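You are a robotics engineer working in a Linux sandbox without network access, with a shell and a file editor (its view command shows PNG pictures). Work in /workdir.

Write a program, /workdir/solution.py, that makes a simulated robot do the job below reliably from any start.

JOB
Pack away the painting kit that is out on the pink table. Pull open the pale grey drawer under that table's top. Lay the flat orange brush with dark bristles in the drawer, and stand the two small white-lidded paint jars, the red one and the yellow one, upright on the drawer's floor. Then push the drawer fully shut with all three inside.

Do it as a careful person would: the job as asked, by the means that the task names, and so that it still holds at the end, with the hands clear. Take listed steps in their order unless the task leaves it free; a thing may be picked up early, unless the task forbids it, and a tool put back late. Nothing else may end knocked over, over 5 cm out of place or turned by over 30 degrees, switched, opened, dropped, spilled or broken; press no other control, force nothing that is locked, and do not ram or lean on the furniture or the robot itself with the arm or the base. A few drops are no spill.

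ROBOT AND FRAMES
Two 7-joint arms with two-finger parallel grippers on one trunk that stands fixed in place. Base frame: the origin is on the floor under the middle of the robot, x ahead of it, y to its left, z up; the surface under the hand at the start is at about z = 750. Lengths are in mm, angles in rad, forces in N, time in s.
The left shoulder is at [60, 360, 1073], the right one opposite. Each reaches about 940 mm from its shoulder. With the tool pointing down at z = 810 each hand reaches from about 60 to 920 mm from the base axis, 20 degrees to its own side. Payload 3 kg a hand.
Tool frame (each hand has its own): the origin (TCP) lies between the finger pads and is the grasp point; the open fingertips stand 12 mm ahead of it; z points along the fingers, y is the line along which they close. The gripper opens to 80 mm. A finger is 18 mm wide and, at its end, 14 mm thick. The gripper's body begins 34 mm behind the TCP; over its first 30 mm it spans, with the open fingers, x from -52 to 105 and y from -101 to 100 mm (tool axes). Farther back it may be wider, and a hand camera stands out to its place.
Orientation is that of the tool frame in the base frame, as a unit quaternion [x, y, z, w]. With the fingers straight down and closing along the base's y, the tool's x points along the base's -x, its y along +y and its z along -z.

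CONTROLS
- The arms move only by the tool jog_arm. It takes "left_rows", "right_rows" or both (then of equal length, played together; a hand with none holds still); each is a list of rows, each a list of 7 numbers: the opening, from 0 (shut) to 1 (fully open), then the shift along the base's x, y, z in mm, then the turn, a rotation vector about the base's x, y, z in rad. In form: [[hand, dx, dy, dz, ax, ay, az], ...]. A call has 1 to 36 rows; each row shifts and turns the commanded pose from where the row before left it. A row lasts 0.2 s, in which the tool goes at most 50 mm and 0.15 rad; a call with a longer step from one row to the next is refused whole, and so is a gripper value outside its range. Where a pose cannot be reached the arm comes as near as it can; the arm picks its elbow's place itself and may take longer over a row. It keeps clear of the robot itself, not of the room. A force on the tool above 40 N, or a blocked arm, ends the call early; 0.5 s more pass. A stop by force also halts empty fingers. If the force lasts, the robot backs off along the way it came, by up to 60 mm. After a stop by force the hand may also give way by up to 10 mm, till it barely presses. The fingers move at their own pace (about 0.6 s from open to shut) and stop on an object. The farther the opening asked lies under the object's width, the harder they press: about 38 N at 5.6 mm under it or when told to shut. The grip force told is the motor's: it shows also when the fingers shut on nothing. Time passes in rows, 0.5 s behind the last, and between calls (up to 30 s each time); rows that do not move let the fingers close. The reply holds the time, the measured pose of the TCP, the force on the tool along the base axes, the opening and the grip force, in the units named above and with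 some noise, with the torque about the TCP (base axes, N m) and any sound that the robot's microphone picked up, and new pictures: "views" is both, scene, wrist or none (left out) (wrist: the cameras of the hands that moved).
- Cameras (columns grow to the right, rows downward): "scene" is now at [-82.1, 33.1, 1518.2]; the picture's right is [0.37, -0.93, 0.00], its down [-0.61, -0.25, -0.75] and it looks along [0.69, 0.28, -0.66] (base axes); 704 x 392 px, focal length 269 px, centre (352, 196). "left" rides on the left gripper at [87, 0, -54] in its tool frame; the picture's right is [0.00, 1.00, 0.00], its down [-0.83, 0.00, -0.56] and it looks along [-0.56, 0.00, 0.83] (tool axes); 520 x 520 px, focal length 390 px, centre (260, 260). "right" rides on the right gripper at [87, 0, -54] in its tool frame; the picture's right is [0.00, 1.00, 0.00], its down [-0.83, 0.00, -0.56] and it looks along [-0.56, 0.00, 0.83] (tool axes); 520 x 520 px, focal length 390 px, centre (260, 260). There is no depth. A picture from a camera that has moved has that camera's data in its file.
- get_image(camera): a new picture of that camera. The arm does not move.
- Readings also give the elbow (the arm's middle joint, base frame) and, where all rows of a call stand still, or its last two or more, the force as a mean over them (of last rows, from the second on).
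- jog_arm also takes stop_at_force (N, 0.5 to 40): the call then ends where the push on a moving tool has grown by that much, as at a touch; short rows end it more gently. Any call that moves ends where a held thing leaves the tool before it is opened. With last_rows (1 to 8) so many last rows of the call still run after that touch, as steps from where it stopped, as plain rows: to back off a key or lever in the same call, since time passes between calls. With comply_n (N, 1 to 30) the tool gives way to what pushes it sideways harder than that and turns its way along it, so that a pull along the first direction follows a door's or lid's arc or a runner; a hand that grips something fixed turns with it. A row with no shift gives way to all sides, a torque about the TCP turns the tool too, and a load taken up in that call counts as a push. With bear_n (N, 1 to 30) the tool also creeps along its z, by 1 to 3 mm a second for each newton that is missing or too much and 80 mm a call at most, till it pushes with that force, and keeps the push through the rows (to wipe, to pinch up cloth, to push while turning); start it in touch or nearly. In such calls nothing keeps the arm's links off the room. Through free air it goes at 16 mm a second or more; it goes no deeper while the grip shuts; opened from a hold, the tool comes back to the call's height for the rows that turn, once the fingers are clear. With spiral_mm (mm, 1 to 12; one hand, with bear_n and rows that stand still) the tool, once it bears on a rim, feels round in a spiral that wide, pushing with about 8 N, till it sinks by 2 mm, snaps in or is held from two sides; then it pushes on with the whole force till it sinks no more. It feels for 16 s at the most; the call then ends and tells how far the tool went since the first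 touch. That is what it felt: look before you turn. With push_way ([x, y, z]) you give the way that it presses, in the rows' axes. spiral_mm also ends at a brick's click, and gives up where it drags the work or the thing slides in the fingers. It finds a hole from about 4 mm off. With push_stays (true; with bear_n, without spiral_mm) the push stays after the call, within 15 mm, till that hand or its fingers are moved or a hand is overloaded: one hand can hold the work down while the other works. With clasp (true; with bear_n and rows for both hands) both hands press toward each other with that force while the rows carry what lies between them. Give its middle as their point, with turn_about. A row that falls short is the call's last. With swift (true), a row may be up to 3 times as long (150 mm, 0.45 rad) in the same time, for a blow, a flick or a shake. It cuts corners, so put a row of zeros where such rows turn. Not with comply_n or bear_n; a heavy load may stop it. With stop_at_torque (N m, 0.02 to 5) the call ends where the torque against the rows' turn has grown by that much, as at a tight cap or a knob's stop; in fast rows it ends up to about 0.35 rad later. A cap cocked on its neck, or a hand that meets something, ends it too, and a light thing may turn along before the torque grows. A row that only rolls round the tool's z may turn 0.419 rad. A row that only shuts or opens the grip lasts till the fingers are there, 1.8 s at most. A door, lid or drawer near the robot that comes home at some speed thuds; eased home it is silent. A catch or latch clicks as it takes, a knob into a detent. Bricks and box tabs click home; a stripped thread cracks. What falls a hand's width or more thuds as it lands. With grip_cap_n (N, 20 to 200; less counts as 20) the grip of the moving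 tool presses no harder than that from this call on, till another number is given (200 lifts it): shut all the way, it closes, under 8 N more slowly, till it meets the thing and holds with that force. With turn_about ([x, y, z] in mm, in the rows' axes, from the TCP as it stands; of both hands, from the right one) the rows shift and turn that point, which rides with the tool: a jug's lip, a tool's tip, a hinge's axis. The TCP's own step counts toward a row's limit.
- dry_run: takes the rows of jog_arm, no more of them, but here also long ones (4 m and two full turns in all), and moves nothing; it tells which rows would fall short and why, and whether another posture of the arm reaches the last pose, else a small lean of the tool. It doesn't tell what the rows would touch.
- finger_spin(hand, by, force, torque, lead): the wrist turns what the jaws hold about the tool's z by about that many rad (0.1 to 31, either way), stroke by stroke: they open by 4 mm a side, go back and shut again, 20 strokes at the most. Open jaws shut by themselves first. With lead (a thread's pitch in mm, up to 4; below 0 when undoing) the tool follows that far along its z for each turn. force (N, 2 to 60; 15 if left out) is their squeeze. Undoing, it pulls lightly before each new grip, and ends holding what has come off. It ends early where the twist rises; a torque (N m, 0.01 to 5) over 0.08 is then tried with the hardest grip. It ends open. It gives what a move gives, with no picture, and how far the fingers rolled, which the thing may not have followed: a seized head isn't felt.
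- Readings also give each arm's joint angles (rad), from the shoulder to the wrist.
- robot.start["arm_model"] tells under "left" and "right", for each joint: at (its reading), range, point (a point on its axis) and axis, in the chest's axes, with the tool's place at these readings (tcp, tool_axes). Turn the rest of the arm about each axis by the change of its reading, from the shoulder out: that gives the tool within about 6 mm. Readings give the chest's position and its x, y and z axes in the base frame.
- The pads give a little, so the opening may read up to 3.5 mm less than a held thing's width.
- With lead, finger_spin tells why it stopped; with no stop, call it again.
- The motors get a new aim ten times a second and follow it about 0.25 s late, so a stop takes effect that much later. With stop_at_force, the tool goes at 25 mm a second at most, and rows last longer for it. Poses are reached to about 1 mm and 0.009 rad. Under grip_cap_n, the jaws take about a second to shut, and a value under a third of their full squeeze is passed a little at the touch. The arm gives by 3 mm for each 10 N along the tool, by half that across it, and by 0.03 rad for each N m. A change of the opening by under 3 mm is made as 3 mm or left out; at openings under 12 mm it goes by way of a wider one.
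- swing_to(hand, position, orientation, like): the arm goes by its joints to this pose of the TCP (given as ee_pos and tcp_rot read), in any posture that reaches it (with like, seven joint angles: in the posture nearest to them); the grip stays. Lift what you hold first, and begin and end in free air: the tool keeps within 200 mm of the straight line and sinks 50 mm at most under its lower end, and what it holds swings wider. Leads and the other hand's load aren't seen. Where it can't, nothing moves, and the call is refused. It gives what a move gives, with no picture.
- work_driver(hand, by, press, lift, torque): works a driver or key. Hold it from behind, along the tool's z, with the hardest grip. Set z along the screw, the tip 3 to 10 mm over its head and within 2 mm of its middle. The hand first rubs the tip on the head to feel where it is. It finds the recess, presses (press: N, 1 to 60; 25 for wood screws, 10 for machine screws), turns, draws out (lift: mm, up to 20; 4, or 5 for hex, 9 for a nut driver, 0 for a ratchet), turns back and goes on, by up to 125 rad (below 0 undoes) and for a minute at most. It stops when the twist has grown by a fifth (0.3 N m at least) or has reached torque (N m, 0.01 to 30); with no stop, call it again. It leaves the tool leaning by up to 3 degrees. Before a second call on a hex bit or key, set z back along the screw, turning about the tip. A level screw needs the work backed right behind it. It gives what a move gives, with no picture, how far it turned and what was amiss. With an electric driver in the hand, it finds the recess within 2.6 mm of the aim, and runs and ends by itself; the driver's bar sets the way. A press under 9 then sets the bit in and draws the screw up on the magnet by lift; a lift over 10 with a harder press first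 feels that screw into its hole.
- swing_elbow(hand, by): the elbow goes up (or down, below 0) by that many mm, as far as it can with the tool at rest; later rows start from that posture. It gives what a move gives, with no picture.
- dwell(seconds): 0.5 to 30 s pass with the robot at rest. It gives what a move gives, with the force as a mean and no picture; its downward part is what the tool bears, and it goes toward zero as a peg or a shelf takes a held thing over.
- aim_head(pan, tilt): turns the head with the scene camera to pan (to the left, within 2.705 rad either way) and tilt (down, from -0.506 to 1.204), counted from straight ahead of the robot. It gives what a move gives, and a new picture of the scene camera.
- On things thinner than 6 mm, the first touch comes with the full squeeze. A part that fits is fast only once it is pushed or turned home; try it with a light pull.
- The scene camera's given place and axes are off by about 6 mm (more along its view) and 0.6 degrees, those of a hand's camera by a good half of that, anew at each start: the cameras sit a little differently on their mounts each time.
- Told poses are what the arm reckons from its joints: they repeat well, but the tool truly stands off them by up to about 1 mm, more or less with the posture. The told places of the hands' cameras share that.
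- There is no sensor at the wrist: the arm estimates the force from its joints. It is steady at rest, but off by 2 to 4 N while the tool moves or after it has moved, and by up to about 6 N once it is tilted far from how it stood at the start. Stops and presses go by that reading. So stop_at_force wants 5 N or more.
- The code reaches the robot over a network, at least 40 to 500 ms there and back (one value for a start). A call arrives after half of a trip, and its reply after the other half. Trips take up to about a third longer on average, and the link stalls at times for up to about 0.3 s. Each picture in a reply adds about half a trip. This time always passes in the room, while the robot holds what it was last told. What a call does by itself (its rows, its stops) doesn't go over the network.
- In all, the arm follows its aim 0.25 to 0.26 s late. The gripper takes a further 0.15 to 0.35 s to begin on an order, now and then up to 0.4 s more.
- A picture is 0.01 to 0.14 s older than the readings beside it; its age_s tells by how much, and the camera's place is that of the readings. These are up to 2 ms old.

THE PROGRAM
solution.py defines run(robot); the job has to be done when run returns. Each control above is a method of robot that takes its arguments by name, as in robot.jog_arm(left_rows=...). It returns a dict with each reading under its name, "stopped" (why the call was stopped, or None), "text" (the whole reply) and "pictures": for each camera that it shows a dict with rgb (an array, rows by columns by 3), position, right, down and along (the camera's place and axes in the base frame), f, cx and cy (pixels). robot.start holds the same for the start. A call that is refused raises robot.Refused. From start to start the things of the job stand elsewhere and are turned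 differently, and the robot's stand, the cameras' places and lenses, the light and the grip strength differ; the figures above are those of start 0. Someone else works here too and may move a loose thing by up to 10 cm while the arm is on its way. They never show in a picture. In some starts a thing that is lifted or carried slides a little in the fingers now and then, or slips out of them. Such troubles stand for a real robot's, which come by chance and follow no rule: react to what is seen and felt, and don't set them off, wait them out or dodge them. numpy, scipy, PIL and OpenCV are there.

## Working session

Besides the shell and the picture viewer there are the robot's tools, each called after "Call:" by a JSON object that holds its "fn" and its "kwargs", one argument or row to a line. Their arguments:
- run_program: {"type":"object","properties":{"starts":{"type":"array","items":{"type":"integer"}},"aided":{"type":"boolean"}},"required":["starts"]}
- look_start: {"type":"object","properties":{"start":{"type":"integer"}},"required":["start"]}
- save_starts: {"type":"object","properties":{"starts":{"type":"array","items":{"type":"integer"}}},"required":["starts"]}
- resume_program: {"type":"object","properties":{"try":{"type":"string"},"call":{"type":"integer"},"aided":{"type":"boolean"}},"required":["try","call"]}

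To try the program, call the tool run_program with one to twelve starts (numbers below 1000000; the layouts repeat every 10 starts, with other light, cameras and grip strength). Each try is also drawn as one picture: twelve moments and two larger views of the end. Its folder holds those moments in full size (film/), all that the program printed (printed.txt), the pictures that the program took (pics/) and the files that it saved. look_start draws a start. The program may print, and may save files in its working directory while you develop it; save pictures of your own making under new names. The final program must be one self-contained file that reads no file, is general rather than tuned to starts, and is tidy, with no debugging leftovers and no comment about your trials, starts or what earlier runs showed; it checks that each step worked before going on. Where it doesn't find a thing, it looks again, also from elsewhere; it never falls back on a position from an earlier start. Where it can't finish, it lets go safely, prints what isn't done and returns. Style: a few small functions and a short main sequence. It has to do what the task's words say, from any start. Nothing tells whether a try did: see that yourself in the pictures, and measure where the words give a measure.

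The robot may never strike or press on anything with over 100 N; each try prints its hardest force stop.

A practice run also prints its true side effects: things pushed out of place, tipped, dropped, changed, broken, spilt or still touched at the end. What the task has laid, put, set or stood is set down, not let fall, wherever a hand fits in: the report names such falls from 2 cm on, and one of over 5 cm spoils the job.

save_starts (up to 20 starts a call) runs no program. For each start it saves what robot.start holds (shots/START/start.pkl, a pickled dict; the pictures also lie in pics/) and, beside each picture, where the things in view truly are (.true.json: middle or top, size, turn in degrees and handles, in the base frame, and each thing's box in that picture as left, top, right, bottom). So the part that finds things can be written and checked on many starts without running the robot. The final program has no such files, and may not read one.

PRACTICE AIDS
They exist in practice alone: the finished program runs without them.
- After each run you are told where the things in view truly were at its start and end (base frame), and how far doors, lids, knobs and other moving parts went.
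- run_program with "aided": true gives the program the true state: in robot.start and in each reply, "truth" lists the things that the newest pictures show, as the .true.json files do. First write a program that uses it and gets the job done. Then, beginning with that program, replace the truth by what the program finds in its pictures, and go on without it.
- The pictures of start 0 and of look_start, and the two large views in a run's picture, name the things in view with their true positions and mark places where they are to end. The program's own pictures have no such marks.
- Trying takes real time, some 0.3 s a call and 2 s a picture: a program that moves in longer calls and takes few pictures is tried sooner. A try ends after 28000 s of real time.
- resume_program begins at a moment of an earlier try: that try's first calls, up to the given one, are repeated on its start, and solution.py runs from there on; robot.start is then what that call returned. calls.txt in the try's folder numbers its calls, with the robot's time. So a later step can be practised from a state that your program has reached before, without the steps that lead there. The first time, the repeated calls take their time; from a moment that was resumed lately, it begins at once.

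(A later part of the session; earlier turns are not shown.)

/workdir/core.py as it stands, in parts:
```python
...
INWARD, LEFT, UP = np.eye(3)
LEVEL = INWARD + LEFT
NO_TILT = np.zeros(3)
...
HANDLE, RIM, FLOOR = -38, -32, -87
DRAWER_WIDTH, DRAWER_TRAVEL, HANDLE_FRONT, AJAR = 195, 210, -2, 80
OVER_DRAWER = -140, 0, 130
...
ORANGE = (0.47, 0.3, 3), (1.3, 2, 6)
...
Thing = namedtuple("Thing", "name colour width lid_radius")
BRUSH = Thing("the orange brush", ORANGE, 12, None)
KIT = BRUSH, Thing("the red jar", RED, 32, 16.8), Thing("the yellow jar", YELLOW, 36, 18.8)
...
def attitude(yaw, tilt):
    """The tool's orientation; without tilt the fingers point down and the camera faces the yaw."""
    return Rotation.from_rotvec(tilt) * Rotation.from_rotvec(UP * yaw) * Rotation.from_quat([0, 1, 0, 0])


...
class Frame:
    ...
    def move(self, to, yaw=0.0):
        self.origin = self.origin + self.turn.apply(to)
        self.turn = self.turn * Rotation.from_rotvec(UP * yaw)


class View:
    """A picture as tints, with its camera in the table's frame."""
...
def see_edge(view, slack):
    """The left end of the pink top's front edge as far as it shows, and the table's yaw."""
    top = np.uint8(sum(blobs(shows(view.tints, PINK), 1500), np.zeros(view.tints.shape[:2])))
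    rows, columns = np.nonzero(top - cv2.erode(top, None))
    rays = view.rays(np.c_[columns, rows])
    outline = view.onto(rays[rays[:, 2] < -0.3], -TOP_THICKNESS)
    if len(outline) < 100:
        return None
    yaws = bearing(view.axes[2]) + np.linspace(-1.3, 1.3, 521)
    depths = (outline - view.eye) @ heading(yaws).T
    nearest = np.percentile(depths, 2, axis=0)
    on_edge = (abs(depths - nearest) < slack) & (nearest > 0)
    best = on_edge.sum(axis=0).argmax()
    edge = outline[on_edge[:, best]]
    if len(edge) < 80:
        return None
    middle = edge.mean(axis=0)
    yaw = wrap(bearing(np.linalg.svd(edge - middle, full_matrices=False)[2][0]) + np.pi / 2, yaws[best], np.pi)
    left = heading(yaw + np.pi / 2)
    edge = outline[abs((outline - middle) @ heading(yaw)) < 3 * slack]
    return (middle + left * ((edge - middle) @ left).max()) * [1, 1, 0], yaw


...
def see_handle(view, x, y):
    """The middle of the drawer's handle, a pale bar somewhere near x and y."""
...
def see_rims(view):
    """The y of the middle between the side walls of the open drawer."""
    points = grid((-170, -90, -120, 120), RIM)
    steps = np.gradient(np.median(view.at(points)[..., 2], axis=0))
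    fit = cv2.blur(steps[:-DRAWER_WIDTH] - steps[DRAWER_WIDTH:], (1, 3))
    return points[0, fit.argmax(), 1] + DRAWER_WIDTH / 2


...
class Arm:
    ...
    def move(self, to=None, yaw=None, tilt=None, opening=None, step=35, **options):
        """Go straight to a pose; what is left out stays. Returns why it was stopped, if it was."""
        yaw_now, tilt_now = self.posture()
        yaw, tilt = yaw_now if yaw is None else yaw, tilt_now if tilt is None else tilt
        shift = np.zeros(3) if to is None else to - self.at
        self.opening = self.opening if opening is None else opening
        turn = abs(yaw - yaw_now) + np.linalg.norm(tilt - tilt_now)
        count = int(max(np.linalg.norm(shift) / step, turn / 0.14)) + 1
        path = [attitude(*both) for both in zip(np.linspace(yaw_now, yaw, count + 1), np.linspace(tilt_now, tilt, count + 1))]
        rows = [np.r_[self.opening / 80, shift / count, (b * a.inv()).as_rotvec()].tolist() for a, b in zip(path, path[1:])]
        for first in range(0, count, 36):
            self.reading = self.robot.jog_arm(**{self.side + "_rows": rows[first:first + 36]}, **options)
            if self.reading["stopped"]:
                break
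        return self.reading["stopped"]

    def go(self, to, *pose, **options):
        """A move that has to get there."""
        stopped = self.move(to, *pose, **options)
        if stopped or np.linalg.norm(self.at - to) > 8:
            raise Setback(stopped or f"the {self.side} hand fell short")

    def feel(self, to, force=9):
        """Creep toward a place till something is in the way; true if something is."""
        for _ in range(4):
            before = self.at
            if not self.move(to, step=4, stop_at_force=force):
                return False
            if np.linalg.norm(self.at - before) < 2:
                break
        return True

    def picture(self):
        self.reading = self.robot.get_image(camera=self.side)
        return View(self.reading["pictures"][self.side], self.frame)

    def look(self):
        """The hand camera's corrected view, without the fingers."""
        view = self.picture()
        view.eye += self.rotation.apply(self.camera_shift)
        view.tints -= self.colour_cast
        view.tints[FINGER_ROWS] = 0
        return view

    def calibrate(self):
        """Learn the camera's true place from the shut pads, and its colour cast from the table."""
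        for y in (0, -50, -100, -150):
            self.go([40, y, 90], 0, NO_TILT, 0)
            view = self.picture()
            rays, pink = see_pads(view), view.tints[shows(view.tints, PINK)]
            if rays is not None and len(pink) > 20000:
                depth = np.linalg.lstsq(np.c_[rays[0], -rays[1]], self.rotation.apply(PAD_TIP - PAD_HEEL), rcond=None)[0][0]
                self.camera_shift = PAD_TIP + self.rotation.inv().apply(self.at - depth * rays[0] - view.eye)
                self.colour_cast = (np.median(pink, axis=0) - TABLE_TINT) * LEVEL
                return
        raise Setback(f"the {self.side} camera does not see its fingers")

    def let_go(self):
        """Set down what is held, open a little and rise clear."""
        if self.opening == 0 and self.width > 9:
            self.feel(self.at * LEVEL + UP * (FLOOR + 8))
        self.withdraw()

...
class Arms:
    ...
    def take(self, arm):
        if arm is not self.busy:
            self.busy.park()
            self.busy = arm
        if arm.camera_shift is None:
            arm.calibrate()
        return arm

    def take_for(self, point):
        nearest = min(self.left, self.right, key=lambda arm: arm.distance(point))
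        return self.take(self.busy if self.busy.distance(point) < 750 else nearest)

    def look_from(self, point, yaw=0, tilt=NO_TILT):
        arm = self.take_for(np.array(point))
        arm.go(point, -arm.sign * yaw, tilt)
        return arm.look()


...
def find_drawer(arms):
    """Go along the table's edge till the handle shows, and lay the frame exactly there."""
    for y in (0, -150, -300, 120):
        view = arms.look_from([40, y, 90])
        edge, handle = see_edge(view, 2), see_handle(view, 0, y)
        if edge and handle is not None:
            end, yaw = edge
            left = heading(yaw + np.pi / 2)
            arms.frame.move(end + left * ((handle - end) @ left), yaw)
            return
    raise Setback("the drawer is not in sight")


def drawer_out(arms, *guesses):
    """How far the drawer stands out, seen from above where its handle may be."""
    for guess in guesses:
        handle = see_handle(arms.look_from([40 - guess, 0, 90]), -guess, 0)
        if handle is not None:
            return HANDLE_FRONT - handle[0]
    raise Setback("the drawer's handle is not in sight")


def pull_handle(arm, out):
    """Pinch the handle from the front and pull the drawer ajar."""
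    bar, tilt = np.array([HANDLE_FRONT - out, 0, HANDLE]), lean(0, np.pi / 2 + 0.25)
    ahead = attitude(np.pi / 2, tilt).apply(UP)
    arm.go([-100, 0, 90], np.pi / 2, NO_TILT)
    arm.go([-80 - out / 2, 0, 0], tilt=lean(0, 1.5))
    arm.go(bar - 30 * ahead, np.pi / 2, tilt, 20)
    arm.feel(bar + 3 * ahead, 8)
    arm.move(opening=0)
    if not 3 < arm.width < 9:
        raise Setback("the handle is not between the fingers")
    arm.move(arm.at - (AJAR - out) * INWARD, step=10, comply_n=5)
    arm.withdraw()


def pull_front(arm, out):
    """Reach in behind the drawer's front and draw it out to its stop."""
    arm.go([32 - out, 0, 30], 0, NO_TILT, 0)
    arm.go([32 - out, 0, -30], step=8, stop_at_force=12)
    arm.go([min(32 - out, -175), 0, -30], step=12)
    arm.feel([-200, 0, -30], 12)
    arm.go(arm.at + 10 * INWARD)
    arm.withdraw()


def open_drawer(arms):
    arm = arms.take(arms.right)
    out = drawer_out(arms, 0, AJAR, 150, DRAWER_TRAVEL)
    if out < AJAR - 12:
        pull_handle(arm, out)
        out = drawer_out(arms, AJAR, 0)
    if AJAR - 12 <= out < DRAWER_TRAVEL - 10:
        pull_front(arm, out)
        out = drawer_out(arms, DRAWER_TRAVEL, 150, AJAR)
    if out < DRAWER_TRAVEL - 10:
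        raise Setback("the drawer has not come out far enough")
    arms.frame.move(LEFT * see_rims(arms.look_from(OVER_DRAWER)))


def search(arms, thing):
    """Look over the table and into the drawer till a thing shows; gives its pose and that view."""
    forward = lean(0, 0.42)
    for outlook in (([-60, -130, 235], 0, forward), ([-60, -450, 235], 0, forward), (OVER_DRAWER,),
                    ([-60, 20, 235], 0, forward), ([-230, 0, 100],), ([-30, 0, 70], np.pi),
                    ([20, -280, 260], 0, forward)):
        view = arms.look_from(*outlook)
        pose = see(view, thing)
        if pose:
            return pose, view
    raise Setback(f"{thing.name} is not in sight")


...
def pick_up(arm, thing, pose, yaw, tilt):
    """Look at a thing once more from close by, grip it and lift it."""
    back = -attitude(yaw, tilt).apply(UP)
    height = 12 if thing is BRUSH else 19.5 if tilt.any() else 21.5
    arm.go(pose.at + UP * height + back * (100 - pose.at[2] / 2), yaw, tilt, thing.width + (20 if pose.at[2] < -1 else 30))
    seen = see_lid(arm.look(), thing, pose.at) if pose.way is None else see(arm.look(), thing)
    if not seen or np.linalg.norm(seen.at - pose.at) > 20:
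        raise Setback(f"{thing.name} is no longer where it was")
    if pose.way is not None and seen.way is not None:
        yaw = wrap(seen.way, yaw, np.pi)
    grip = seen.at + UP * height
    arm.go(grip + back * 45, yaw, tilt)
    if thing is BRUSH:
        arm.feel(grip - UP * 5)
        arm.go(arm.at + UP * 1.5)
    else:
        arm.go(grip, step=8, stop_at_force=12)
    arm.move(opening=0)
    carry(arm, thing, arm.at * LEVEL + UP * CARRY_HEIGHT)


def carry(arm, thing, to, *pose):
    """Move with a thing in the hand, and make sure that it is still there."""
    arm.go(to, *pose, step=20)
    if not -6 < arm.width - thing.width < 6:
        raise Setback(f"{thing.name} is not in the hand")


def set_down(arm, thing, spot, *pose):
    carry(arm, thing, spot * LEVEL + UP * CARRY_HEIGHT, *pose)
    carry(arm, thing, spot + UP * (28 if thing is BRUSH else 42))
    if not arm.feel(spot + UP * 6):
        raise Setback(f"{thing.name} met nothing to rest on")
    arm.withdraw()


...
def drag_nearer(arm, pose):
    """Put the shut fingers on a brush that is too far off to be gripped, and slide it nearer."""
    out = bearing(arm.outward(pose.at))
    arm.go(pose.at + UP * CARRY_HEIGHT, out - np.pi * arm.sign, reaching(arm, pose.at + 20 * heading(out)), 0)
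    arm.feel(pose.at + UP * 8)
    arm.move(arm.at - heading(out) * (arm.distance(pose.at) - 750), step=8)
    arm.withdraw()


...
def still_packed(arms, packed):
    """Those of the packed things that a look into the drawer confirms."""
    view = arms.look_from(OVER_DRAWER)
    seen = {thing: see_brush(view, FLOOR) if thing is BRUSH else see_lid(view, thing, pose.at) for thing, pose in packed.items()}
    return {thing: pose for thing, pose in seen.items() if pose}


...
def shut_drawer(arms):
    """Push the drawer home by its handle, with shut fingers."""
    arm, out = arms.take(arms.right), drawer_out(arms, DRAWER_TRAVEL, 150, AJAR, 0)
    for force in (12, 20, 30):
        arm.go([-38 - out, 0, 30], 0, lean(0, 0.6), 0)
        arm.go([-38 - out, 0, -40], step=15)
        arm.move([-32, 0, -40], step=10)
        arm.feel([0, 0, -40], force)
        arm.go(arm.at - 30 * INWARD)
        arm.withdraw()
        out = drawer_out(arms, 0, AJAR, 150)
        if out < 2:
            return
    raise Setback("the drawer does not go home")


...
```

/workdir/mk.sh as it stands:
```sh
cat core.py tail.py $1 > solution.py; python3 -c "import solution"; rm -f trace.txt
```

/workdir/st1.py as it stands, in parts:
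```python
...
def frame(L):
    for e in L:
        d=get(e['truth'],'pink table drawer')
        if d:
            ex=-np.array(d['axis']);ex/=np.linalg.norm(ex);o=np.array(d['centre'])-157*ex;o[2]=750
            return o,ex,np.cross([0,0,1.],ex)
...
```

```bash
cd /workdir && python3 - <<'E'
s=open('core.py').read()
s=s.replace('''        path = [attitude(*both) for both in zip(np.linspace(yaw_now, yaw, count + 1), np.linspace(tilt_now, tilt, count + 1))]
        rows = [np.r_[self.opening / 80, shift / count, (b * a.inv()).as_rotvec()].tolist() for a, b in zip(path, path[1:])]
''','''        path = [self.frame.turn * attitude(yaw_now + part * (yaw - yaw_now), tilt_now + part * (tilt - tilt_now))
                for part in np.linspace(0, 1, count + 1)]
        rows = [np.r_[self.opening / 80, self.frame.turn.apply(shift) / count, (b * a.inv()).as_rotvec()].tolist()
                for a, b in zip(path, path[1:])]
''')
s=s.replace('''        self.reading = self.robot.get_image(camera=self.side)
        return View(self.reading["pictures"][self.side], self.frame)''','''        return View(self.robot.get_image(camera=self.side)["pictures"][self.side], self.frame)''')
s=s.replace("self.go([40, y, 90], 0, NO_TILT, 0)","self.go([0, y, 90], 0, NO_TILT, 0)")
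s=s.replace('''        view = arms.look_from([40, y, 90])''','''        view = arms.take(arms.right).look_from([0, y, 90])''')
s=s.replace('''def drawer_out(arms, *guesses):''','''def drawer_out(arm, *guesses):''').replace("see_handle(arms.look_from([40 - guess, 0, 90]), -guess, 0)","see_handle(arm.look_from([-guess, 0, 90]), -guess, 0)")
s=s.replace("drawer_out(arms,","drawer_out(arm,")
s=s.replace("    arm, out = arms.take(arms.right), drawer_out(arm, DRAWER_TRAVEL, 150, AJAR, 0)\n","    arm = arms.take(arms.right)\n    out = drawer_out(arm, DRAWER_TRAVEL, 150, AJAR, 0)\n")
s=s.replace('''    def look_from(self, point, yaw=0, tilt=NO_TILT):
        arm = self.take_for(np.array(point))
        arm.go(point, -arm.sign * yaw, tilt)
        return arm.look()
''','')
s=s.replace('''    def calibrate(self):''','''    def look_from(self, point, turn=0, tilt=NO_TILT):
        self.go(point, -self.sign * turn, tilt)
        return self.look()

    def calibrate(self):''')
s=s.replace("see_rims(arms.look_from(OVER_DRAWER))","see_rims(arm.look_from(OVER_DRAWER))")
s=s.replace("view = arms.look_from(*outlook)","view = arms.take_for(outlook[0]).look_from(*outlook)")
s=s.replace("view = arms.look_from(OVER_DRAWER)","view = arms.busy.look_from(OVER_DRAWER)")
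s=s.replace("nearest)\n\n\n\ndef","nearest)\n\n\ndef")
open('core.py','w').write(s)
E
sh mk.sh
```

```text
(no output)
```

Call:
{"fn": "run_program", "kwargs": {
  "starts": [0,2]
}}

```text
start 0: the program ran to its end; ended at 182 s after 108 calls; force stops 1, the hardest at 40 N; side effects: none; picture: runs/010_start0/film.png
truly, at the start (base frame, mm): pink table drawer middle [777.0, 137.0, 675.0], slid to 0.0 (shut 0.0, open 210.0); orange flat brush middle [780.0, 10.0, 753.0], turned -63.0 degrees; red paint jar middle [880.0, -120.0, 768.0], turned -90.0 degrees; yellow paint jar middle [860.0, 30.0, 768.0], turned -90.0 degrees; candle tin middle [609.0, 388.0, 763.0], turned -90.0 degrees; steel tweezers middle [668.0, 342.0, 754.0], turned 1.0 degrees; tweezers leaf middle [655.0, 350.0, 755.0], turned to -0.0 degrees (shut 6.0, open 0.0); curled wax shaving middle [703.0, 317.0, 751.0], turned -67.0 degrees; curled wax shaving middle [709.0, 326.0, 751.0], turned -42.0 degrees; curled wax shaving middle [716.0, 317.0, 751.0], turned 55.0 degrees; candle tin middle [687.0, 389.0, 763.0], turned -90.0 degrees; curled wax shaving middle [727.0, 329.0, 751.0], turned -2.0 degrees; candle tin middle [622.0, 450.0, 763.0], turned -90.0 degrees; boxed eraser middle [860.0, -260.0, 762.0], turned -90.0 degrees; curled wax shaving middle [728.0, 365.0, 751.0], turned 53.0 degrees; red paint jar lid middle [880.0, -120.0, 784.0], turned -90.0 degrees
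truly, at the end (base frame, mm): pink table drawer middle [567.0, 137.0, 675.0], slid to 210.0 (shut 0.0, open 210.0); orange flat brush middle [777.0, 6.0, 753.0], turned -61.0 degrees; floor of the pink table drawer top [540.0, 137.0, 663.0], turned -90.0 degrees; red paint jar middle [880.0, -120.0, 768.0], turned -90.0 degrees; yellow paint jar middle [860.0, 30.0, 768.0], turned -90.0 degrees; candle tin middle [605.0, 511.0, 763.0], turned -90.0 degrees; candle tin middle [609.0, 572.0, 763.0], turned -90.0 degrees; candle tin middle [622.0, 450.0, 763.0], turned -90.0 degrees; candle tin middle [609.0, 388.0, 763.0], turned -90.0 degrees; candle tin middle [625.0, 638.0, 763.0], turned -90.0 degrees; candle tin middle [693.0, 511.0, 763.0], turned -90.0 degrees; candle tin middle [689.0, 450.0, 763.0], turned -90.0 degrees; candle tin middle [690.0, 572.0, 763.0], turned -90.0 degrees; steel tweezers middle [668.0, 342.0, 754.0], turned 1.0 degrees; hot plate dial middle [625.0, 729.0, 778.0], turned to 0.0 degrees (shut 0.0, open 243.0); candle tin middle [687.0, 389.0, 763.0], turned -90.0 degrees
truly, parts that move: pink table drawer slides from 0 (shut) to 210 (open) mm: 0 at the start, 0 to 210 on the way, 210 at the end; tweezers leaf turns from 6 (shut) to 0 (open) degrees: -0 at the start, -0 to -0 on the way, -0 at the end; hot plate dial turns from 0 (shut) to 243 (open) degrees: 0 at the start, 0 to 0 on the way, 0 at the end; clear craft case lid turns from 0 (shut) to 170 (open) degrees: -0 at the start, -0 to -0 on the way, -0 at the end; bright pink case lid turns from 0 (shut) to 170 (open) degrees: 0 at the start, 0 to 0 on the way, 0 at the end
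Setback: the orange brush is not in the hand
Setback: the orange brush is not in the hand
Setback: the orange brush is not in the hand
Setback: the orange brush is not in the hand
Setback: the orange brush is not in the hand
Setback: the orange brush is not in the hand
Not done: fill drawer, shut drawer

start 2: the program ran to its end; ended at 173 s after 105 calls; force stops 0; side effects: none; picture: runs/010_start2/film.png
truly, at the start (base frame, mm): pink table drawer middle [682.0, -346.0, 675.0], slid to 0.0 (shut 0.0, open 210.0); orange flat brush middle [438.0, -494.0, 753.0], turned -165.0 degrees; red paint jar middle [573.0, -601.0, 768.0], turned -135.0 degrees; yellow paint jar middle [665.0, -481.0, 768.0], turned -135.0 degrees; candle tin middle [740.0, -50.0, 763.0], turned -135.0 degrees; red paint jar lid middle [573.0, -601.0, 784.0], turned -135.0 degrees; steel tweezers middle [750.0, -125.0, 754.0], turned -44.0 degrees; tweezers leaf middle [746.0, -109.0, 755.0], turned to -0.0 degrees (shut 6.0, open 0.0); candle tin middle [793.0, -16.0, 763.0], turned -135.0 degrees; yellow paint jar lid middle [665.0, -481.0, 784.0], turned -135.0 degrees; candle tin middle [796.0, -105.0, 763.0], turned -135.0 degrees; candle tin middle [824.0, 40.0, 763.0], turned -135.0 degrees; curled wax shaving middle [757.0, -167.0, 751.0], turned -112.0 degrees; boxed eraser middle [460.0, -686.0, 762.0], turned -135.0 degrees; curled wax shaving middle [768.0, -164.0, 751.0], turned -87.0 degrees; curled wax shaving middle [766.0, -176.0, 751.0], turned 10.0 degrees
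truly, at the end (base frame, mm): pink table drawer middle [533.0, -198.0, 675.0], slid to 210.0 (shut 0.0, open 210.0); orange flat brush middle [439.0, -496.0, 753.0], turned -165.0 degrees; floor of the pink table drawer top [514.0, -179.0, 663.0], turned -135.0 degrees; red paint jar middle [573.0, -601.0, 768.0], turned -135.0 degrees; yellow paint jar middle [665.0, -481.0, 768.0], turned -135.0 degrees; red paint jar lid middle [573.0, -601.0, 784.0], turned -135.0 degrees; boxed eraser middle [460.0, -686.0, 762.0], turned -135.0 degrees; yellow paint jar lid middle [665.0, -481.0, 784.0], turned -135.0 degrees; toy frog middle [640.0, -777.0, 814.0], turned -149.0 degrees; toy crab middle [724.0, -687.0, 797.0], turned -143.0 degrees; pink bauble middle [767.0, -583.0, 785.0], turned -135.0 degrees
truly, parts that move: pink table drawer slides from 0 (shut) to 210 (open) mm: 0 at the start, 0 to 210 on the way, 210 at the end; tweezers leaf turns from 6 (shut) to 0 (open) degrees: -0 at the start, -0 to -0 on the way, -0 at the end; bright pink case lid turns from 0 (shut) to 170 (open) degrees: 0 at the start, 0 to 0 on the way, 0 at the end; clear craft case lid turns from 0 (shut) to 170 (open) degrees: -0 at the start, -0 to -0 on the way, -0 at the end
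Setback: the orange brush is not in the hand
Setback: the orange brush is not in the hand
Setback: the orange brush is not in the hand
Setback: the orange brush is not in the hand
Setback: the orange brush is not in the hand
Setback: the orange brush is not in the hand
Not done: fill drawer, shut drawer
```

```bash
cd /workdir && head -62 runs/010_start0/trace.txt | cut -c1-230; grep -n "40 N\|above\|block" runs/010_start0/trace.txt | cut -c1-250; sed -n 45,62p runs/010_start2/trace.txt | cut -c1-200
```

```text
>find_table (.)
 t=2.4 l at=[399.8 500.2 279.7] err=[-0.2  0.2 -0.3] F=[1.0, 0.1, 0.4] w=80.1 q=[-0.18, -0.52, -0.21, 2.69, -0.12, 0.97, 0.01]  
 frame [  0.   0. 750.] 0.0 cam None None
 t=5.2 r at=[ 399.5 -499.9  279.5] err=[-0.5  0.1 -0.5] F=[0.6, 0.0, 3.6] w=80.1 q=[-0.15, -0.52, -0.24, 2.69, -0.14, 0.97, 0.02]  
 frame [  0.   0. 750.] 0.0 cam None None
 =see_edge (. 6) ([616.4 305.9  -0. ] 0.01)
>find_drawer (.)
 t=11.4 r at=[-1.1  0.  88.9] err=[-1.1  0.  -1.1] F=[-0.8, -0.7, 2.6] w=0.0 q=[0.57, 0.92, 0.22, 1.29, -0.21, 0.96, 0.83]  
 t=12.3 r at=[ 0.6 -0.4 91.2] err=[ 0.6 -0.4  1.2] F=[-0.8, -1.6, 2.4] w=0.0 q=[0.57, 0.91, 0.22, 1.3, -0.21, 0.96, 0.81]  
 =see_edge (. 2) ([  5.4 120.6  -0. ] -0.02)
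 =see_handle (. 0 0) [ -0.4   2.1 -35. ]
>open_drawer (.)
  t=13.2 r at=[ 0.3  0.3 89.8] err=[ 0.3  0.3 -0.2] F=[-1.7, -1.8, 1.5] w=0.0 q=[0.58, 0.93, 0.21, 1.26, -0.21, 0.97, 0.84]  
  =see_handle (. 0 0) [ -3.8   3.8 -35. ]
 =drawer_out (R 0 80 150 210) 1.79
 >pull_handle (R 1.79)
  t=16.4 r at=[-100.3   -0.3   89.8] err=[-0.3 -0.3 -0.2] F=[-0.5, 0.6, 2.2] w=0.0 q=[0.39, 0.77, 0.51, 1.67, -0.47, 0.83, -0.46]  
  t=19.3 r at=[-81.    0.5   0. ] err=[-0.1  0.5  0. ] F=[-2.5, -1.1, 6.0] w=0.0 q=[1.29, 1.07, -0.3, 1.67, -1.85, 1.12, 1.26]  
  t=20.7 r at=[-33.   -0.7 -46.3] err=[-0.1 -0.7 -0.9] F=[0.3, -1.3, 3.9] w=20.1 q=[1.26, 1.45, -0.36, 1.3, -1.85, 1.36, 1.3]  
  t=23.1 r at=[ -7.2  -0.4 -39. ] err=[-6.3 -0.4 -1.7] F=[-3.4, -0.2, 3.0] w=20.1 q=[1.23, 1.46, -0.38, 1.24, -1.87, 1.32, 1.28] ow 9 (right hand): the force on the tool changed by as much as  
  t=24.2 r at=[ -7.2  -0.4 -39.1] err=[-6.3 -0.4 -1.8] F=[-4.1, -1.0, 3.1] w=20.1 q=[1.23, 1.46, -0.38, 1.24, -1.87, 1.32, 1.28] ow 2 (right hand): the force on the tool changed by as much as  
  t=26.2 r at=[ -7.4  -0.6 -40.2] err= F=[-1.2, 0.7, 0.4] w=6.5 q=[1.23, 1.46, -0.38, 1.24, -1.87, 1.32, 1.28]  
  t=28.4 r at=[-83.2  -1.2 -40.2] err=[ 2.4 -0.6  0. ] F=[5.7, -3.2, -1.7] w=6.5 q=[1.35, 1.37, -0.33, 1.45, -1.81, 1.42, 1.34]  
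  t=30.6 r at=[-83.4  -1.1 -41.5] err= F=[-0.7, -2.5, 3.1] w=25.5 q=[1.35, 1.37, -0.33, 1.45, -1.81, 1.42, 1.34]  
  t=31.3 r at=[-107.3   -0.7  -45.3] err=[-2.6  0.5  1.6] F=[-0.4, -1.6, 4.4] w=25.5 q=[1.38, 1.36, -0.31, 1.48, -1.79, 1.46, 1.34]  
  t=32.9 r at=[-107.8    0.5   15. ] err=[-0.5  1.2  0.3] F=[0.9, -1.0, 3.2] w=25.5 q=[1.2, 0.87, -0.22, 1.8, -1.8, 0.84, 1.12]  
  t=34.1 r at=[-107.    -0.4   89.3] err=[ 0.8 -1.  -0.7] F=[-0.4, -2.2, 3.3] w=25.5 q=[1.2, 0.69, -0.23, 1.9, -1.77, 0.83, 1.02]  
  t=38.7 r at=[-81.2   0.1  89.6] err=[-1.2  0.1 -0.4] F=[0.0, 0.3, 3.7] w=25.5 q=[0.55, 0.76, 0.3, 1.6, -0.28, 0.83, 0.98]  
  =see_handle (. -80 0) [-77.2   6.7 -35. ]
 =drawer_out (R 80 0) 75.22
 >pull_front (R 75.22)
  t=40.0 r at=[-43.4   0.3  30.2] err=[-0.1  0.3  0.2] F=[-0.8, -0.3, 2.0] w=0.0 q=[0.56, 0.94, 0.26, 1.44, -0.3, 0.8, 0.93]  
  t=43.0 r at=[-43.8  -0.6 -30.2] err=[-0.5 -0.6 -0.2] F=[-1.7, -0.3, 1.0] w=0.0 q=[0.58, 1.06, 0.23, 1.37, -0.31, 0.74, 0.94]  
  t=45.8 r at=[-172.2   -0.5  -29.6] err=[ 2.8 -0.5  0.4] F=[6.3, -2.6, 0.3] w=0.0 q=[0.69, 0.85, 0.21, 1.81, -0.34, 0.51, 1.14]  
  t=47.7 r at=[-184.6    0.3  -29.2] err=[15.4  0.3  0.8] F=[0.4, -0.7, 1.3] w=0.0 q=[0.7, 0.83, 0.21, 1.84, -0.34, 0.49, 1.15] ow 6 (right hand): the force on the tool changed by as much as  
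  t=48.9 r at=[-184.6    0.4  -29.4] err=[15.4  0.4  0.6] F=[0.3, 0.8, 1.6] w=0.0 q=[0.71, 0.83, 0.21, 1.84, -0.34, 0.48, 1.16] ow 3 (right hand): the force on the tool changed by as much as  
  t=49.7 r at=[-175.7    0.5  -30.4] err=[-1.1  0.2 -1. ] F=[-1.8, -1.0, 1.6] w=0.0 q=[0.7, 0.85, 0.21, 1.81, -0.33, 0.51, 1.13]  
  t=51.1 r at=[-175.6    0.    90.4] err=[ 0.1 -0.5  0.4] F=[0.2, -2.6, 0.7] w=0.0 q=[0.64, 0.58, 0.28, 1.9, -0.25, 0.68, 1.08]  
  t=52.0 r at=[-209.7    0.9   89.9] err=[ 0.3  0.9 -0.1] F=[-0.2, -0.7, 4.1] w=0.0 q=[0.67, 0.55, 0.3, 1.98, -0.25, 0.65, 1.13]  
  =see_handle (. -210 0) [-210.8    5.7  -35. ]
 =drawer_out (R 210 150 80) 208.83
 t=53.3 r at=[-140.    -0.2  130.1] err=[ 0.  -0.2  0.1] F=[1.9, -1.9, 1.7] w=0.0 q=[0.61, 0.57, 0.29, 1.8, -0.21, 0.8, 1.01]  
 =see_rims (.) -3.50
>pack (. ora {})
 >search (. ora)
  t=55.4 r at=[ -59.6 -130.   235. ] err=[0.4 0.  0. ] F=[-1.0, -1.0, 1.8] w=0.0 q=[0.56, 0.2, 0.09, 2.14, -0.56, 0.52, 1.11]  
  =see (. ora) P([ 151.3 -116.7    0. ] -1.1)
 =search  (P([ 151.3 -116.7    0. ] -1.1) .)
 t=59.5 r at=[-215.8 -636.9  279.1] err=[ 0.7 -0.8 -0.9] F=[-0.3, -2.3, 2.7] w=0.0 q=[0.08, -0.56, -0.46, 2.68, -0.29, 0.99, 0.14]  
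 frame [621.3 134.4 750. ] -0.44 cam [-1.2  0.   6.2] [1.4 2.1 0. ]
 t=63.6 l at=[-0.   0.7 89.4] err=[-0.   0.7 -0.6] F=[0.4, 0.5, -0.7] w=0.0 q=[0.26, 0.51, 0.13, 2.01, -0.11, 0.64, 0.45]  
 >pick_up (L ora P([ 151.3 -116.7    0. ] -1.1) -1.10 [-0. -0.  0.])
  t=66.1 l at=[ 150.7 -116.9  112.2] err=[-0.7 -0.2  0.2] F=[0.7, 1.3, -0.3] w=42.0 q=[0.3, 1.1, 0.3, 0.91, -0.29, 1.17, -0.55]  
  =see (. ora) P([ 154.7 -116.4    0. ] -1.08)
  t=67.4 l at=[ 155.4 -116.    56.9] err=[ 0.6  0.4 -0.1] F=[-0.3, 0.3, -0.6] w=42.0 q=[0.32, 1.23, 0.28, 0.8, -0.29, 1.14, -0.56]  
  t=70.7 l at=[ 155.4 -115.5   12.2] err=[0.6 0.9 5.2] F=[0.1, 1.3, 0.7] w=42.0 q=[0.34, 1.34, 0.26, 0.71, -0.29, 1.12, -0.57] ow 13 (left hand): the force on the tool changed by as much as  
  t=71.9 l at=[ 156.4 -115.8   12. ] err=[1.6 0.5 5. ] F=[0.1, 1.5, 1.0] w=42.0 q=[0.34, 1.35, 0.26, 0.69, -0.28, 1.13, -0.57] ow 2 (left hand): the force on the tool changed by as much as w 
  t=73.5 l at=[ 155.6 -116.7   13.2] err=[-0.8 -0.8 -0.3] F=[-0.1, 0.7, -0.1] w=42.0 q=[0.34, 1.35, 0.26, 0.7, -0.28, 1.13, -0.57]  
  t=75.2 l at=[ 155.6 -116.6   13.1] err= F=[0.2, 0.8, 0.1] w=18.7 q=[0.34, 1.35, 0.26, 0.7, -0.28, 1.13, -0.57]  
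  t=76.4 l at=[ 155.4 -117.4   65.8] err=[-0.2 -0.8 -0.2] F=[-0.2, 0.6, -1.5] w=18.7 q=[0.32, 1.22, 0.27, 0.8, -0.28, 1.15, -0.56]  
 !pick_up the orange brush is not in the hand
!pack the orange brush is not in the hand
 >search (. ora)
  t=56.7 r at=[ -60.5 -130.7  234.7] err=[-0.5 -0.7 -0.3] F=[-0.6, -0.8, -0.3] w=0.0 q=[-0.09, -0.48, 0.39, 2.85, -0.35, 0.56, 1.35]  
  =see (. ora) P([  87.8 -268.6    0. ] -2.08)
 =search  (P([  87.8 -268.6    0. ] -2.08) .)
 >pick_up (R ora P([  87.8 -268.6    0. ] -2.08) 1.06 [ 0. -0.  0.])
  t=59.9 r at=[  88.9 -268.   111.6] err=[ 1.1  0.6 -0.4] F=[-0.4, -0.6, 0.1] w=42.5 q=[-0.01, 0.03, -0.31, 2.7, 0.03, 0.42, -0.63]  
  =see (. ora) P([  89.1 -269.3    0. ] -2.08)
  t=61.2 r at=[  88.  -268.8   56.9] err=[-1.1  0.4 -0.1] F=[-0.6, -0.5, 0.6] w=42.5 q=[-0.04, 0.21, -0.24, 2.69, 0.2, 0.24, -0.75]  
  t=64.7 r at=[  89.4 -269.9   12.6] err=[ 0.3 -0.6  5.6] F=[0.1, -2.0, 2.2] w=42.2 q=[-0.14, 0.37, -0.12, 2.65, 0.3, 0.13, -0.84] ow 13 (right hand): the force on the tool changed by as much as 
  t=65.9 r at=[  89.3 -269.8   12.6] err=[ 0.2 -0.6  5.6] F=[0.1, -1.0, 0.6] w=42.5 q=[-0.14, 0.37, -0.12, 2.65, 0.3, 0.13, -0.84] ow 2 (right hand): the force on the tool changed by as much as  
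  t=66.7 r at=[  89.1 -270.1   13.7] err=[-0.1 -0.3 -0.4] F=[-0.2, -0.5, -0.7] w=42.5 q=[-0.14, 0.36, -0.12, 2.65, 0.3, 0.13, -0.83]  
  t=68.5 r at=[  89.2 -270.1   13.6] err= F=[-0.2, -0.4, -0.5] w=18.7 q=[-0.14, 0.36, -0.12, 2.65, 0.3, 0.13, -0.83]  
  t=69.8 r at=[  88.8 -269.8   66.2] err=[-0.4  0.3  0.2] F=[0.1, -1.6, -0.4] w=18.7 q=[-0.03, 0.18, -0.27, 2.7, 0.16, 0.27, -0.73]  
 !pick_up the orange brush is not in the hand
!pack the orange brush is not in the hand
t=73.5 r at=[  89.8 -269.9   13.4] err=[ 1.  -0.1 92.4] F=[-0.2, 0.7, 1.1] w=18.7 q=[-0.14, 0.36, -0.12, 2.65, 0.3, 0.13, -0.83] ow 16 (right hand): the force on the tool changed by as much as 
t=74.7 r at=[  89.8 -269.9   13.5] err=[ 1.  -0.1 92.5] F=[0.1, -0.6, 0.6] w=18.7 q=[-0.14, 0.36, -0.12, 2.65, 0.3, 0.13, -0.83] ow 2 (right hand): the force on the tool changed by as much as  
t=75.9 r at=[  89.8 -269.9   13.3] err= F=[-0.1, -0.4, 0.6] w=37.7 q=[-0.14, 0.36, -0.12, 2.65, 0.29, 0.13, -0.83]  
```

```bash
cd /workdir && grep -n "ow [0-9]" runs/010_start0/trace.txt | grep -v "changed by as" | cut -c1-260; sed -n 60,100p runs/010_start0/trace.txt | cut -c1-190
```

```text
83:t=101.9 l at=[ 154.9 -118.6   12.2] err=[ 0.1 -1.  91.2] F=[0.0, 1.3, 0.3] w=18.7 q=[0.36, 1.34, 0.22, 0.71, -0.25, 1.11, -0.56] ow 15 (left hand): the force on the tool passed its limit at 40 
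  t=76.4 l at=[ 155.4 -117.4   65.8] err=[-0.2 -0.8 -0.2] F=[-0.2, 0.6, -1.5] w=18.7 q=[0.32, 1.22, 0.27, 0.8, -0.28, 1.15, -0.56]  
 !pick_up the orange brush is not in the hand
!pack the orange brush is not in the hand
t=80.1 l at=[ 155.3 -116.7   12.9] err=[-0.1  0.7 91.9] F=[1.3, 1.7, 1.5] w=18.7 q=[0.34, 1.34, 0.26, 0.71, -0.28, 1.12, -0.57] ow 16 (left hand): the force on the tool changed by as much as
t=81.2 l at=[ 155.8 -117.2   12.9] err=[ 0.4  0.2 91.9] F=[0.7, 1.2, 0.6] w=18.7 q=[0.34, 1.35, 0.26, 0.7, -0.28, 1.12, -0.57] ow 3 (left hand): the force on the tool changed by as much as w
t=82.3 l at=[ 155.8 -117.2   12.8] err= F=[0.6, 1.4, 0.1] w=37.7 q=[0.34, 1.35, 0.26, 0.7, -0.28, 1.12, -0.57]  
t=83.5 l at=[ 155.3 -117.    89.4] err=[-0.5  0.2 -0.6] F=[0.6, 0.2, -0.3] w=37.7 q=[0.32, 1.17, 0.27, 0.84, -0.26, 1.17, -0.56]  
>pack (. ora {})
 >search (. ora)
  t=86.5 l at=[ -60.2 -129.4  235.2] err=[-0.2  0.6  0.2] F=[0.3, 1.5, 0.0] w=37.7 q=[0.65, 0.18, -0.02, 2.18, -0.52, 0.49, 1.06]  
  =see (. ora) P([ 153.4 -118.7    0. ] -1.07)
 =search  (P([ 153.4 -118.7    0. ] -1.07) .)
 >pick_up (L ora P([ 153.4 -118.7    0. ] -1.07) -1.07 [-0. -0.  0.])
  t=89.5 l at=[ 152.5 -119.4  112.3] err=[-0.9 -0.7  0.3] F=[-0.3, 0.5, 1.0] w=41.7 q=[0.32, 1.12, 0.26, 0.87, -0.25, 1.18, -0.55]  
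  =see (. ora) P([ 154.5 -117.9    0. ] -1.08)
  t=90.7 l at=[ 155.1 -117.9   57. ] err=[0.6 0.1 0. ] F=[0.8, 0.4, -0.3] w=41.7 q=[0.34, 1.22, 0.24, 0.82, -0.25, 1.12, -0.55]  
  t=94.2 l at=[ 155.  -117.6   12.2] err=[0.5 0.4 5.2] F=[-1.1, 1.1, 1.6] w=41.7 q=[0.35, 1.33, 0.23, 0.72, -0.25, 1.11, -0.56] ow 13 (left hand): the force on the tool changed by as much as
  t=95.2 l at=[ 155.1 -117.5   12.1] err=[0.6 0.5 5.1] F=[-1.0, 1.6, 8.8] w=41.7 q=[0.35, 1.34, 0.23, 0.72, -0.25, 1.11, -0.56]  
  t=96.0 l at=[ 155.3 -117.5   12.1] err=[ 0.2  0.  -1.5] F=[-3.8, 2.6, 8.2] w=42.0 q=[0.35, 1.34, 0.23, 0.71, -0.25, 1.11, -0.56]  
  t=97.2 l at=[ 155.4 -118.1   12.2] err= F=[-0.2, 0.9, 4.8] w=18.7 q=[0.35, 1.34, 0.23, 0.71, -0.25, 1.11, -0.56]  
  t=98.4 l at=[ 154.8 -117.6   61.7] err=[-0.6  0.5 -4.3] F=[0.1, 1.1, -0.1] w=18.7 q=[0.34, 1.21, 0.24, 0.82, -0.25, 1.13, -0.55]  
 !pick_up the orange brush is not in the hand
!pack the orange brush is not in the hand
t=101.9 l at=[ 154.9 -118.6   12.2] err=[ 0.1 -1.  91.2] F=[0.0, 1.3, 0.3] w=18.7 q=[0.36, 1.34, 0.22, 0.71, -0.25, 1.11, -0.56] ow 15 (left hand): the force on the tool passed its limit at 
t=103.1 l at=[ 154.8 -119.    12.2] err=[ 0.  -1.4 91.2] F=[0.1, 1.3, 0.1] w=18.7 q=[0.36, 1.34, 0.22, 0.71, -0.25, 1.11, -0.56] ow 3 (left hand): the force on the tool changed by as much as
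t=104.2 l at=[ 154.7 -118.9   12.2] err= F=[-0.1, 0.8, 0.9] w=37.7 q=[0.36, 1.34, 0.22, 0.7, -0.25, 1.12, -0.56]  
t=105.6 l at=[ 154.7 -118.5   89.6] err=[-0.   0.4 -0.4] F=[1.5, 0.6, -1.0] w=37.7 q=[0.34, 1.16, 0.23, 0.84, -0.24, 1.16, -0.55]  
>pack (. ora {})
 >search (. ora)
  t=108.6 l at=[ -59.9 -130.2  234.4] err=[ 0.1 -0.2 -0.6] F=[-0.2, 0.4, 0.5] w=37.7 q=[0.7, 0.18, -0.06, 2.18, -0.51, 0.49, 1.05]  
  =see (. ora) P([ 152.8 -119.5    0. ] -1.07)
 =search  (P([ 152.8 -119.5    0. ] -1.07) .)
 >pick_up (L ora P([ 152.8 -119.5    0. ] -1.07) -1.07 [-0. -0.  0.])
  t=112.3 l at=[ 152.2 -120.3  113.8] err=[-0.6 -0.8  1.8] F=[1.0, 2.8, -0.7] w=41.7 q=[0.34, 1.11, 0.22, 0.87, -0.22, 1.18, -0.56]  
  =see (. ora) P([ 153.5 -118.     0. ] -1.07)
  t=113.6 l at=[ 154.1 -117.8   57.5] err=[0.6 0.2 0.5] F=[0.2, 1.5, 0.7] w=41.7 q=[0.35, 1.21, 0.22, 0.83, -0.22, 1.12, -0.56]  
  t=117.0 l at=[ 154.6 -117.4   11.9] err=[1.1 0.6 4.9] F=[1.1, 0.7, 1.4] w=41.7 q=[0.36, 1.33, 0.2, 0.72, -0.22, 1.11, -0.57] ow 13 (left hand): the force on the tool changed by as much as 
  t=118.0 l at=[ 154.3 -117.7   11.9] err=[0.8 0.3 4.9] F=[3.3, 3.6, 7.8] w=41.5 q=[0.36, 1.33, 0.2, 0.73, -0.22, 1.1, -0.57]  
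  t=118.8 l at=[ 154.2 -117.7   11.9] err=[-0.1 -0.  -1.5] F=[4.6, 2.8, 6.3] w=41.1 q=[0.36, 1.32, 0.2, 0.73, -0.22, 1.1, -0.57]  
  t=120.0 l at=[ 152.4 -119.6   11.9] err= F=[-0.5, 1.4, 8.6] w=18.5 q=[0.36, 1.32, 0.2, 0.75, -0.22, 1.09, -0.56]  
  t=121.2 l at=[ 152.8 -118.6   61.5] err=[ 0.4  1.  -4.5] F=[0.2, 0.2, -1.0] w=18.5 q=[0.35, 1.2, 0.21, 0.84, -0.22, 1.12, -0.55]  
```

```bash
cd /workdir && python3 - <<'E'
s=open('core.py').read()
a=s.index("    def feel(");b=s.index("    def picture(")
s=s[:a]+'''    def feel(self, expected, force=9):
        """Creep on to a touch at about the expected place; one that comes early is tried again."""
        beyond = expected + 8 * (expected - self.at) / np.linalg.norm(expected - self.at)
        for _ in range(4):
            before = self.at
            self.move(beyond, step=2, stop_at_force=force)
            if np.linalg.norm(self.at - beyond) < 12 or np.linalg.norm(self.at - before) < 2:
                break
        return np.linalg.norm(self.at - beyond) > 2.5

'''+s[b:]
s=s.replace("self.feel(self.at * LEVEL + UP * (FLOOR + 8))","self.feel(self.at * LEVEL + UP * (FLOOR + 12))")
s=s.replace("arm.feel(bar + 3 * ahead, 8)","arm.feel(bar - 5 * ahead)")
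s=s.replace("arm.feel([-200, 0, -30], 12)","arm.feel([-186, 0, -30], 12)")
s=s.replace("arm.go([min(32 - out, -175), 0, -30], step=12)","arm.go([-172, 0, -30], step=12)")
s=s.replace("arm.feel(grip - UP * 5)","arm.feel(grip)")
s=s.replace('''    arm.go(grip + back * 45, yaw, tilt)
''','''    arm.go(grip + back * (20 if thing is BRUSH else 45), yaw, tilt)
''')
s=s.replace("arm.feel(spot + UP * 6)","arm.feel(spot + UP * (13 if thing is BRUSH else 21))")
s=s.replace("arm.feel(pose.at + UP * 8)","arm.feel(pose.at + UP * 20)")
s=s.replace("arm.feel([0, 0, -40], force)","arm.feel([-11, 0, -40], force)")
s=s.replace('Thing("the orange brush", ORANGE, 12, None)','Thing("the orange brush", ORANGE, 16, None)')
s=s.replace("if not -6 < arm.width - thing.width < 6:","if abs(arm.width - thing.width) > 7:")
open('core.py','w').write(s)
E
sh mk.sh
```

```text
(no output)
```

Call:
{"fn": "run_program", "kwargs": {
  "starts": [0,2]
}}

```text
start 0: the program ran to its end; ended at 225 s after 131 calls; force stops 0; side effects: none; picture: runs/011_start0/film.png
truly, at the start (base frame, mm): pink table drawer middle [777.0, 137.0, 675.0], slid to 0.0 (shut 0.0, open 210.0); orange flat brush middle [780.0, 10.0, 753.0], turned -63.0 degrees; red paint jar middle [880.0, -120.0, 768.0], turned -90.0 degrees; yellow paint jar middle [860.0, 30.0, 768.0], turned -90.0 degrees; candle tin middle [609.0, 388.0, 763.0], turned -90.0 degrees; steel tweezers middle [668.0, 342.0, 754.0], turned 1.0 degrees; tweezers leaf middle [655.0, 350.0, 755.0], turned to -0.0 degrees (shut 6.0, open 0.0); curled wax shaving middle [703.0, 317.0, 751.0], turned -67.0 degrees; curled wax shaving middle [709.0, 326.0, 751.0], turned -42.0 degrees; curled wax shaving middle [716.0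, 317.0, 751.0], turned 55.0 degrees; candle tin middle [687.0, 389.0, 763.0], turned -90.0 degrees; curled wax shaving middle [727.0, 329.0, 751.0], turned -2.0 degrees; candle tin middle [622.0, 450.0, 763.0], turned -90.0 degrees; boxed eraser middle [860.0, -260.0, 762.0], turned -90.0 degrees; curled wax shaving middle [728.0, 365.0, 751.0], turned 53.0 degrees; red paint jar lid middle [880.0, -120.0, 784.0], turned -90.0 degrees
truly, at the end (base frame, mm): pink table drawer middle [567.0, 137.0, 675.0], slid to 210.0 (shut 0.0, open 210.0); orange flat brush middle [530.0, 127.0, 667.0], turned -46.0 degrees; floor of the pink table drawer top [540.0, 137.0, 663.0], turned -90.0 degrees; red paint jar middle [880.0, -120.0, 768.0], turned -90.0 degrees; yellow paint jar middle [860.0, 30.0, 768.0], turned -90.0 degrees; candle tin middle [605.0, 511.0, 763.0], turned -90.0 degrees; candle tin middle [609.0, 572.0, 763.0], turned -90.0 degrees; candle tin middle [622.0, 450.0, 763.0], turned -90.0 degrees; candle tin middle [609.0, 388.0, 763.0], turned -90.0 degrees; candle tin middle [625.0, 638.0, 763.0], turned -90.0 degrees; candle tin middle [693.0, 511.0, 763.0], turned -90.0 degrees; candle tin middle [689.0, 450.0, 763.0], turned -90.0 degrees; candle tin middle [690.0, 572.0, 763.0], turned -90.0 degrees; steel tweezers middle [668.0, 342.0, 754.0], turned 1.0 degrees; hot plate dial middle [625.0, 729.0, 778.0], turned to 0.0 degrees (shut 0.0, open 243.0); candle tin middle [687.0, 389.0, 763.0], turned -90.0 degrees
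truly, parts that move: pink table drawer slides from 0 (shut) to 210 (open) mm: 0 at the start, 0 to 210 on the way, 210 at the end; tweezers leaf turns from 6 (shut) to 0 (open) degrees: -0 at the start, -0 to -0 on the way, -0 at the end; hot plate dial turns from 0 (shut) to 243 (open) degrees: 0 at the start, 0 to 0 on the way, 0 at the end; clear craft case lid turns from 0 (shut) to 170 (open) degrees: -0 at the start, -0 to -0 on the way, -0 at the end; bright pink case lid turns from 0 (shut) to 170 (open) degrees: 0 at the start, 0 to 0 on the way, 0 at the end; upper organiser drawer slides from 0 (shut) to 62 (open) mm: 0 at the start, 0 to 0 on the way, 0 at the end
Setback: the red jar is not in sight
Setback: the red jar is not in sight
Setback: the red jar is not in sight
Setback: the red jar is no longer where it was
Setback: the red jar is not in sight
Setback: the red jar is not in sight
Not done: fill drawer, shut drawer

start 2: the program ran to its end; ended at 107 s after 70 calls; force stops 0; side effects: none; picture: runs/011_start2/film.png
truly, at the start (base frame, mm): pink table drawer middle [682.0, -346.0, 675.0], slid to 0.0 (shut 0.0, open 210.0); orange flat brush middle [438.0, -494.0, 753.0], turned -165.0 degrees; red paint jar middle [573.0, -601.0, 768.0], turned -135.0 degrees; yellow paint jar middle [665.0, -481.0, 768.0], turned -135.0 degrees; candle tin middle [740.0, -50.0, 763.0], turned -135.0 degrees; red paint jar lid middle [573.0, -601.0, 784.0], turned -135.0 degrees; steel tweezers middle [750.0, -125.0, 754.0], turned -44.0 degrees; tweezers leaf middle [746.0, -109.0, 755.0], turned to -0.0 degrees (shut 6.0, open 0.0); candle tin middle [793.0, -16.0, 763.0], turned -135.0 degrees; yellow paint jar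 lid middle [665.0, -481.0, 784.0], turned -135.0 degrees; candle tin middle [796.0, -105.0, 763.0], turned -135.0 degrees; candle tin middle [824.0, 40.0, 763.0], turned -135.0 degrees; curled wax shaving middle [757.0, -167.0, 751.0], turned -112.0 degrees; boxed eraser middle [460.0, -686.0, 762.0], turned -135.0 degrees; curled wax shaving middle [768.0, -164.0, 751.0], turned -87.0 degrees; curled wax shaving middle [766.0, -176.0, 751.0], turned 10.0 degrees
truly, at the end (base frame, mm): pink table drawer middle [533.0, -198.0, 675.0], slid to 210.0 (shut 0.0, open 210.0); orange flat brush middle [492.0, -167.0, 667.0], turned 180.0 degrees; floor of the pink table drawer top [514.0, -179.0, 663.0], turned -135.0 degrees; red paint jar middle [573.0, -601.0, 768.0], turned -135.0 degrees; yellow paint jar middle [665.0, -481.0, 768.0], turned -135.0 degrees; red paint jar lid middle [573.0, -601.0, 784.0], turned -135.0 degrees; boxed eraser middle [460.0, -686.0, 762.0], turned -135.0 degrees; yellow paint jar lid middle [665.0, -481.0, 784.0], turned -135.0 degrees; toy frog middle [640.0, -777.0, 814.0], turned -149.0 degrees; toy crab middle [724.0, -687.0, 797.0], turned -143.0 degrees; pink bauble middle [767.0, -583.0, 785.0], turned -135.0 degrees
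truly, parts that move: pink table drawer slides from 0 (shut) to 210 (open) mm: 0 at the start, 0 to 210 on the way, 210 at the end; tweezers leaf turns from 6 (shut) to 0 (open) degrees: -0 at the start, -0 to -0 on the way, -0 at the end; bright pink case lid turns from 0 (shut) to 170 (open) degrees: 0 at the start, 0 to 0 on the way, 0 at the end; clear craft case lid turns from 0 (shut) to 170 (open) degrees: -0 at the start, -0 to -0 on the way, -0 at the end
Setback: the right hand fell short
Setback: the right hand fell short
Setback: the right hand fell short
Setback: the right hand fell short
Setback: the right hand fell short
Setback: the right hand fell short
Not done: fill drawer, shut drawer
```

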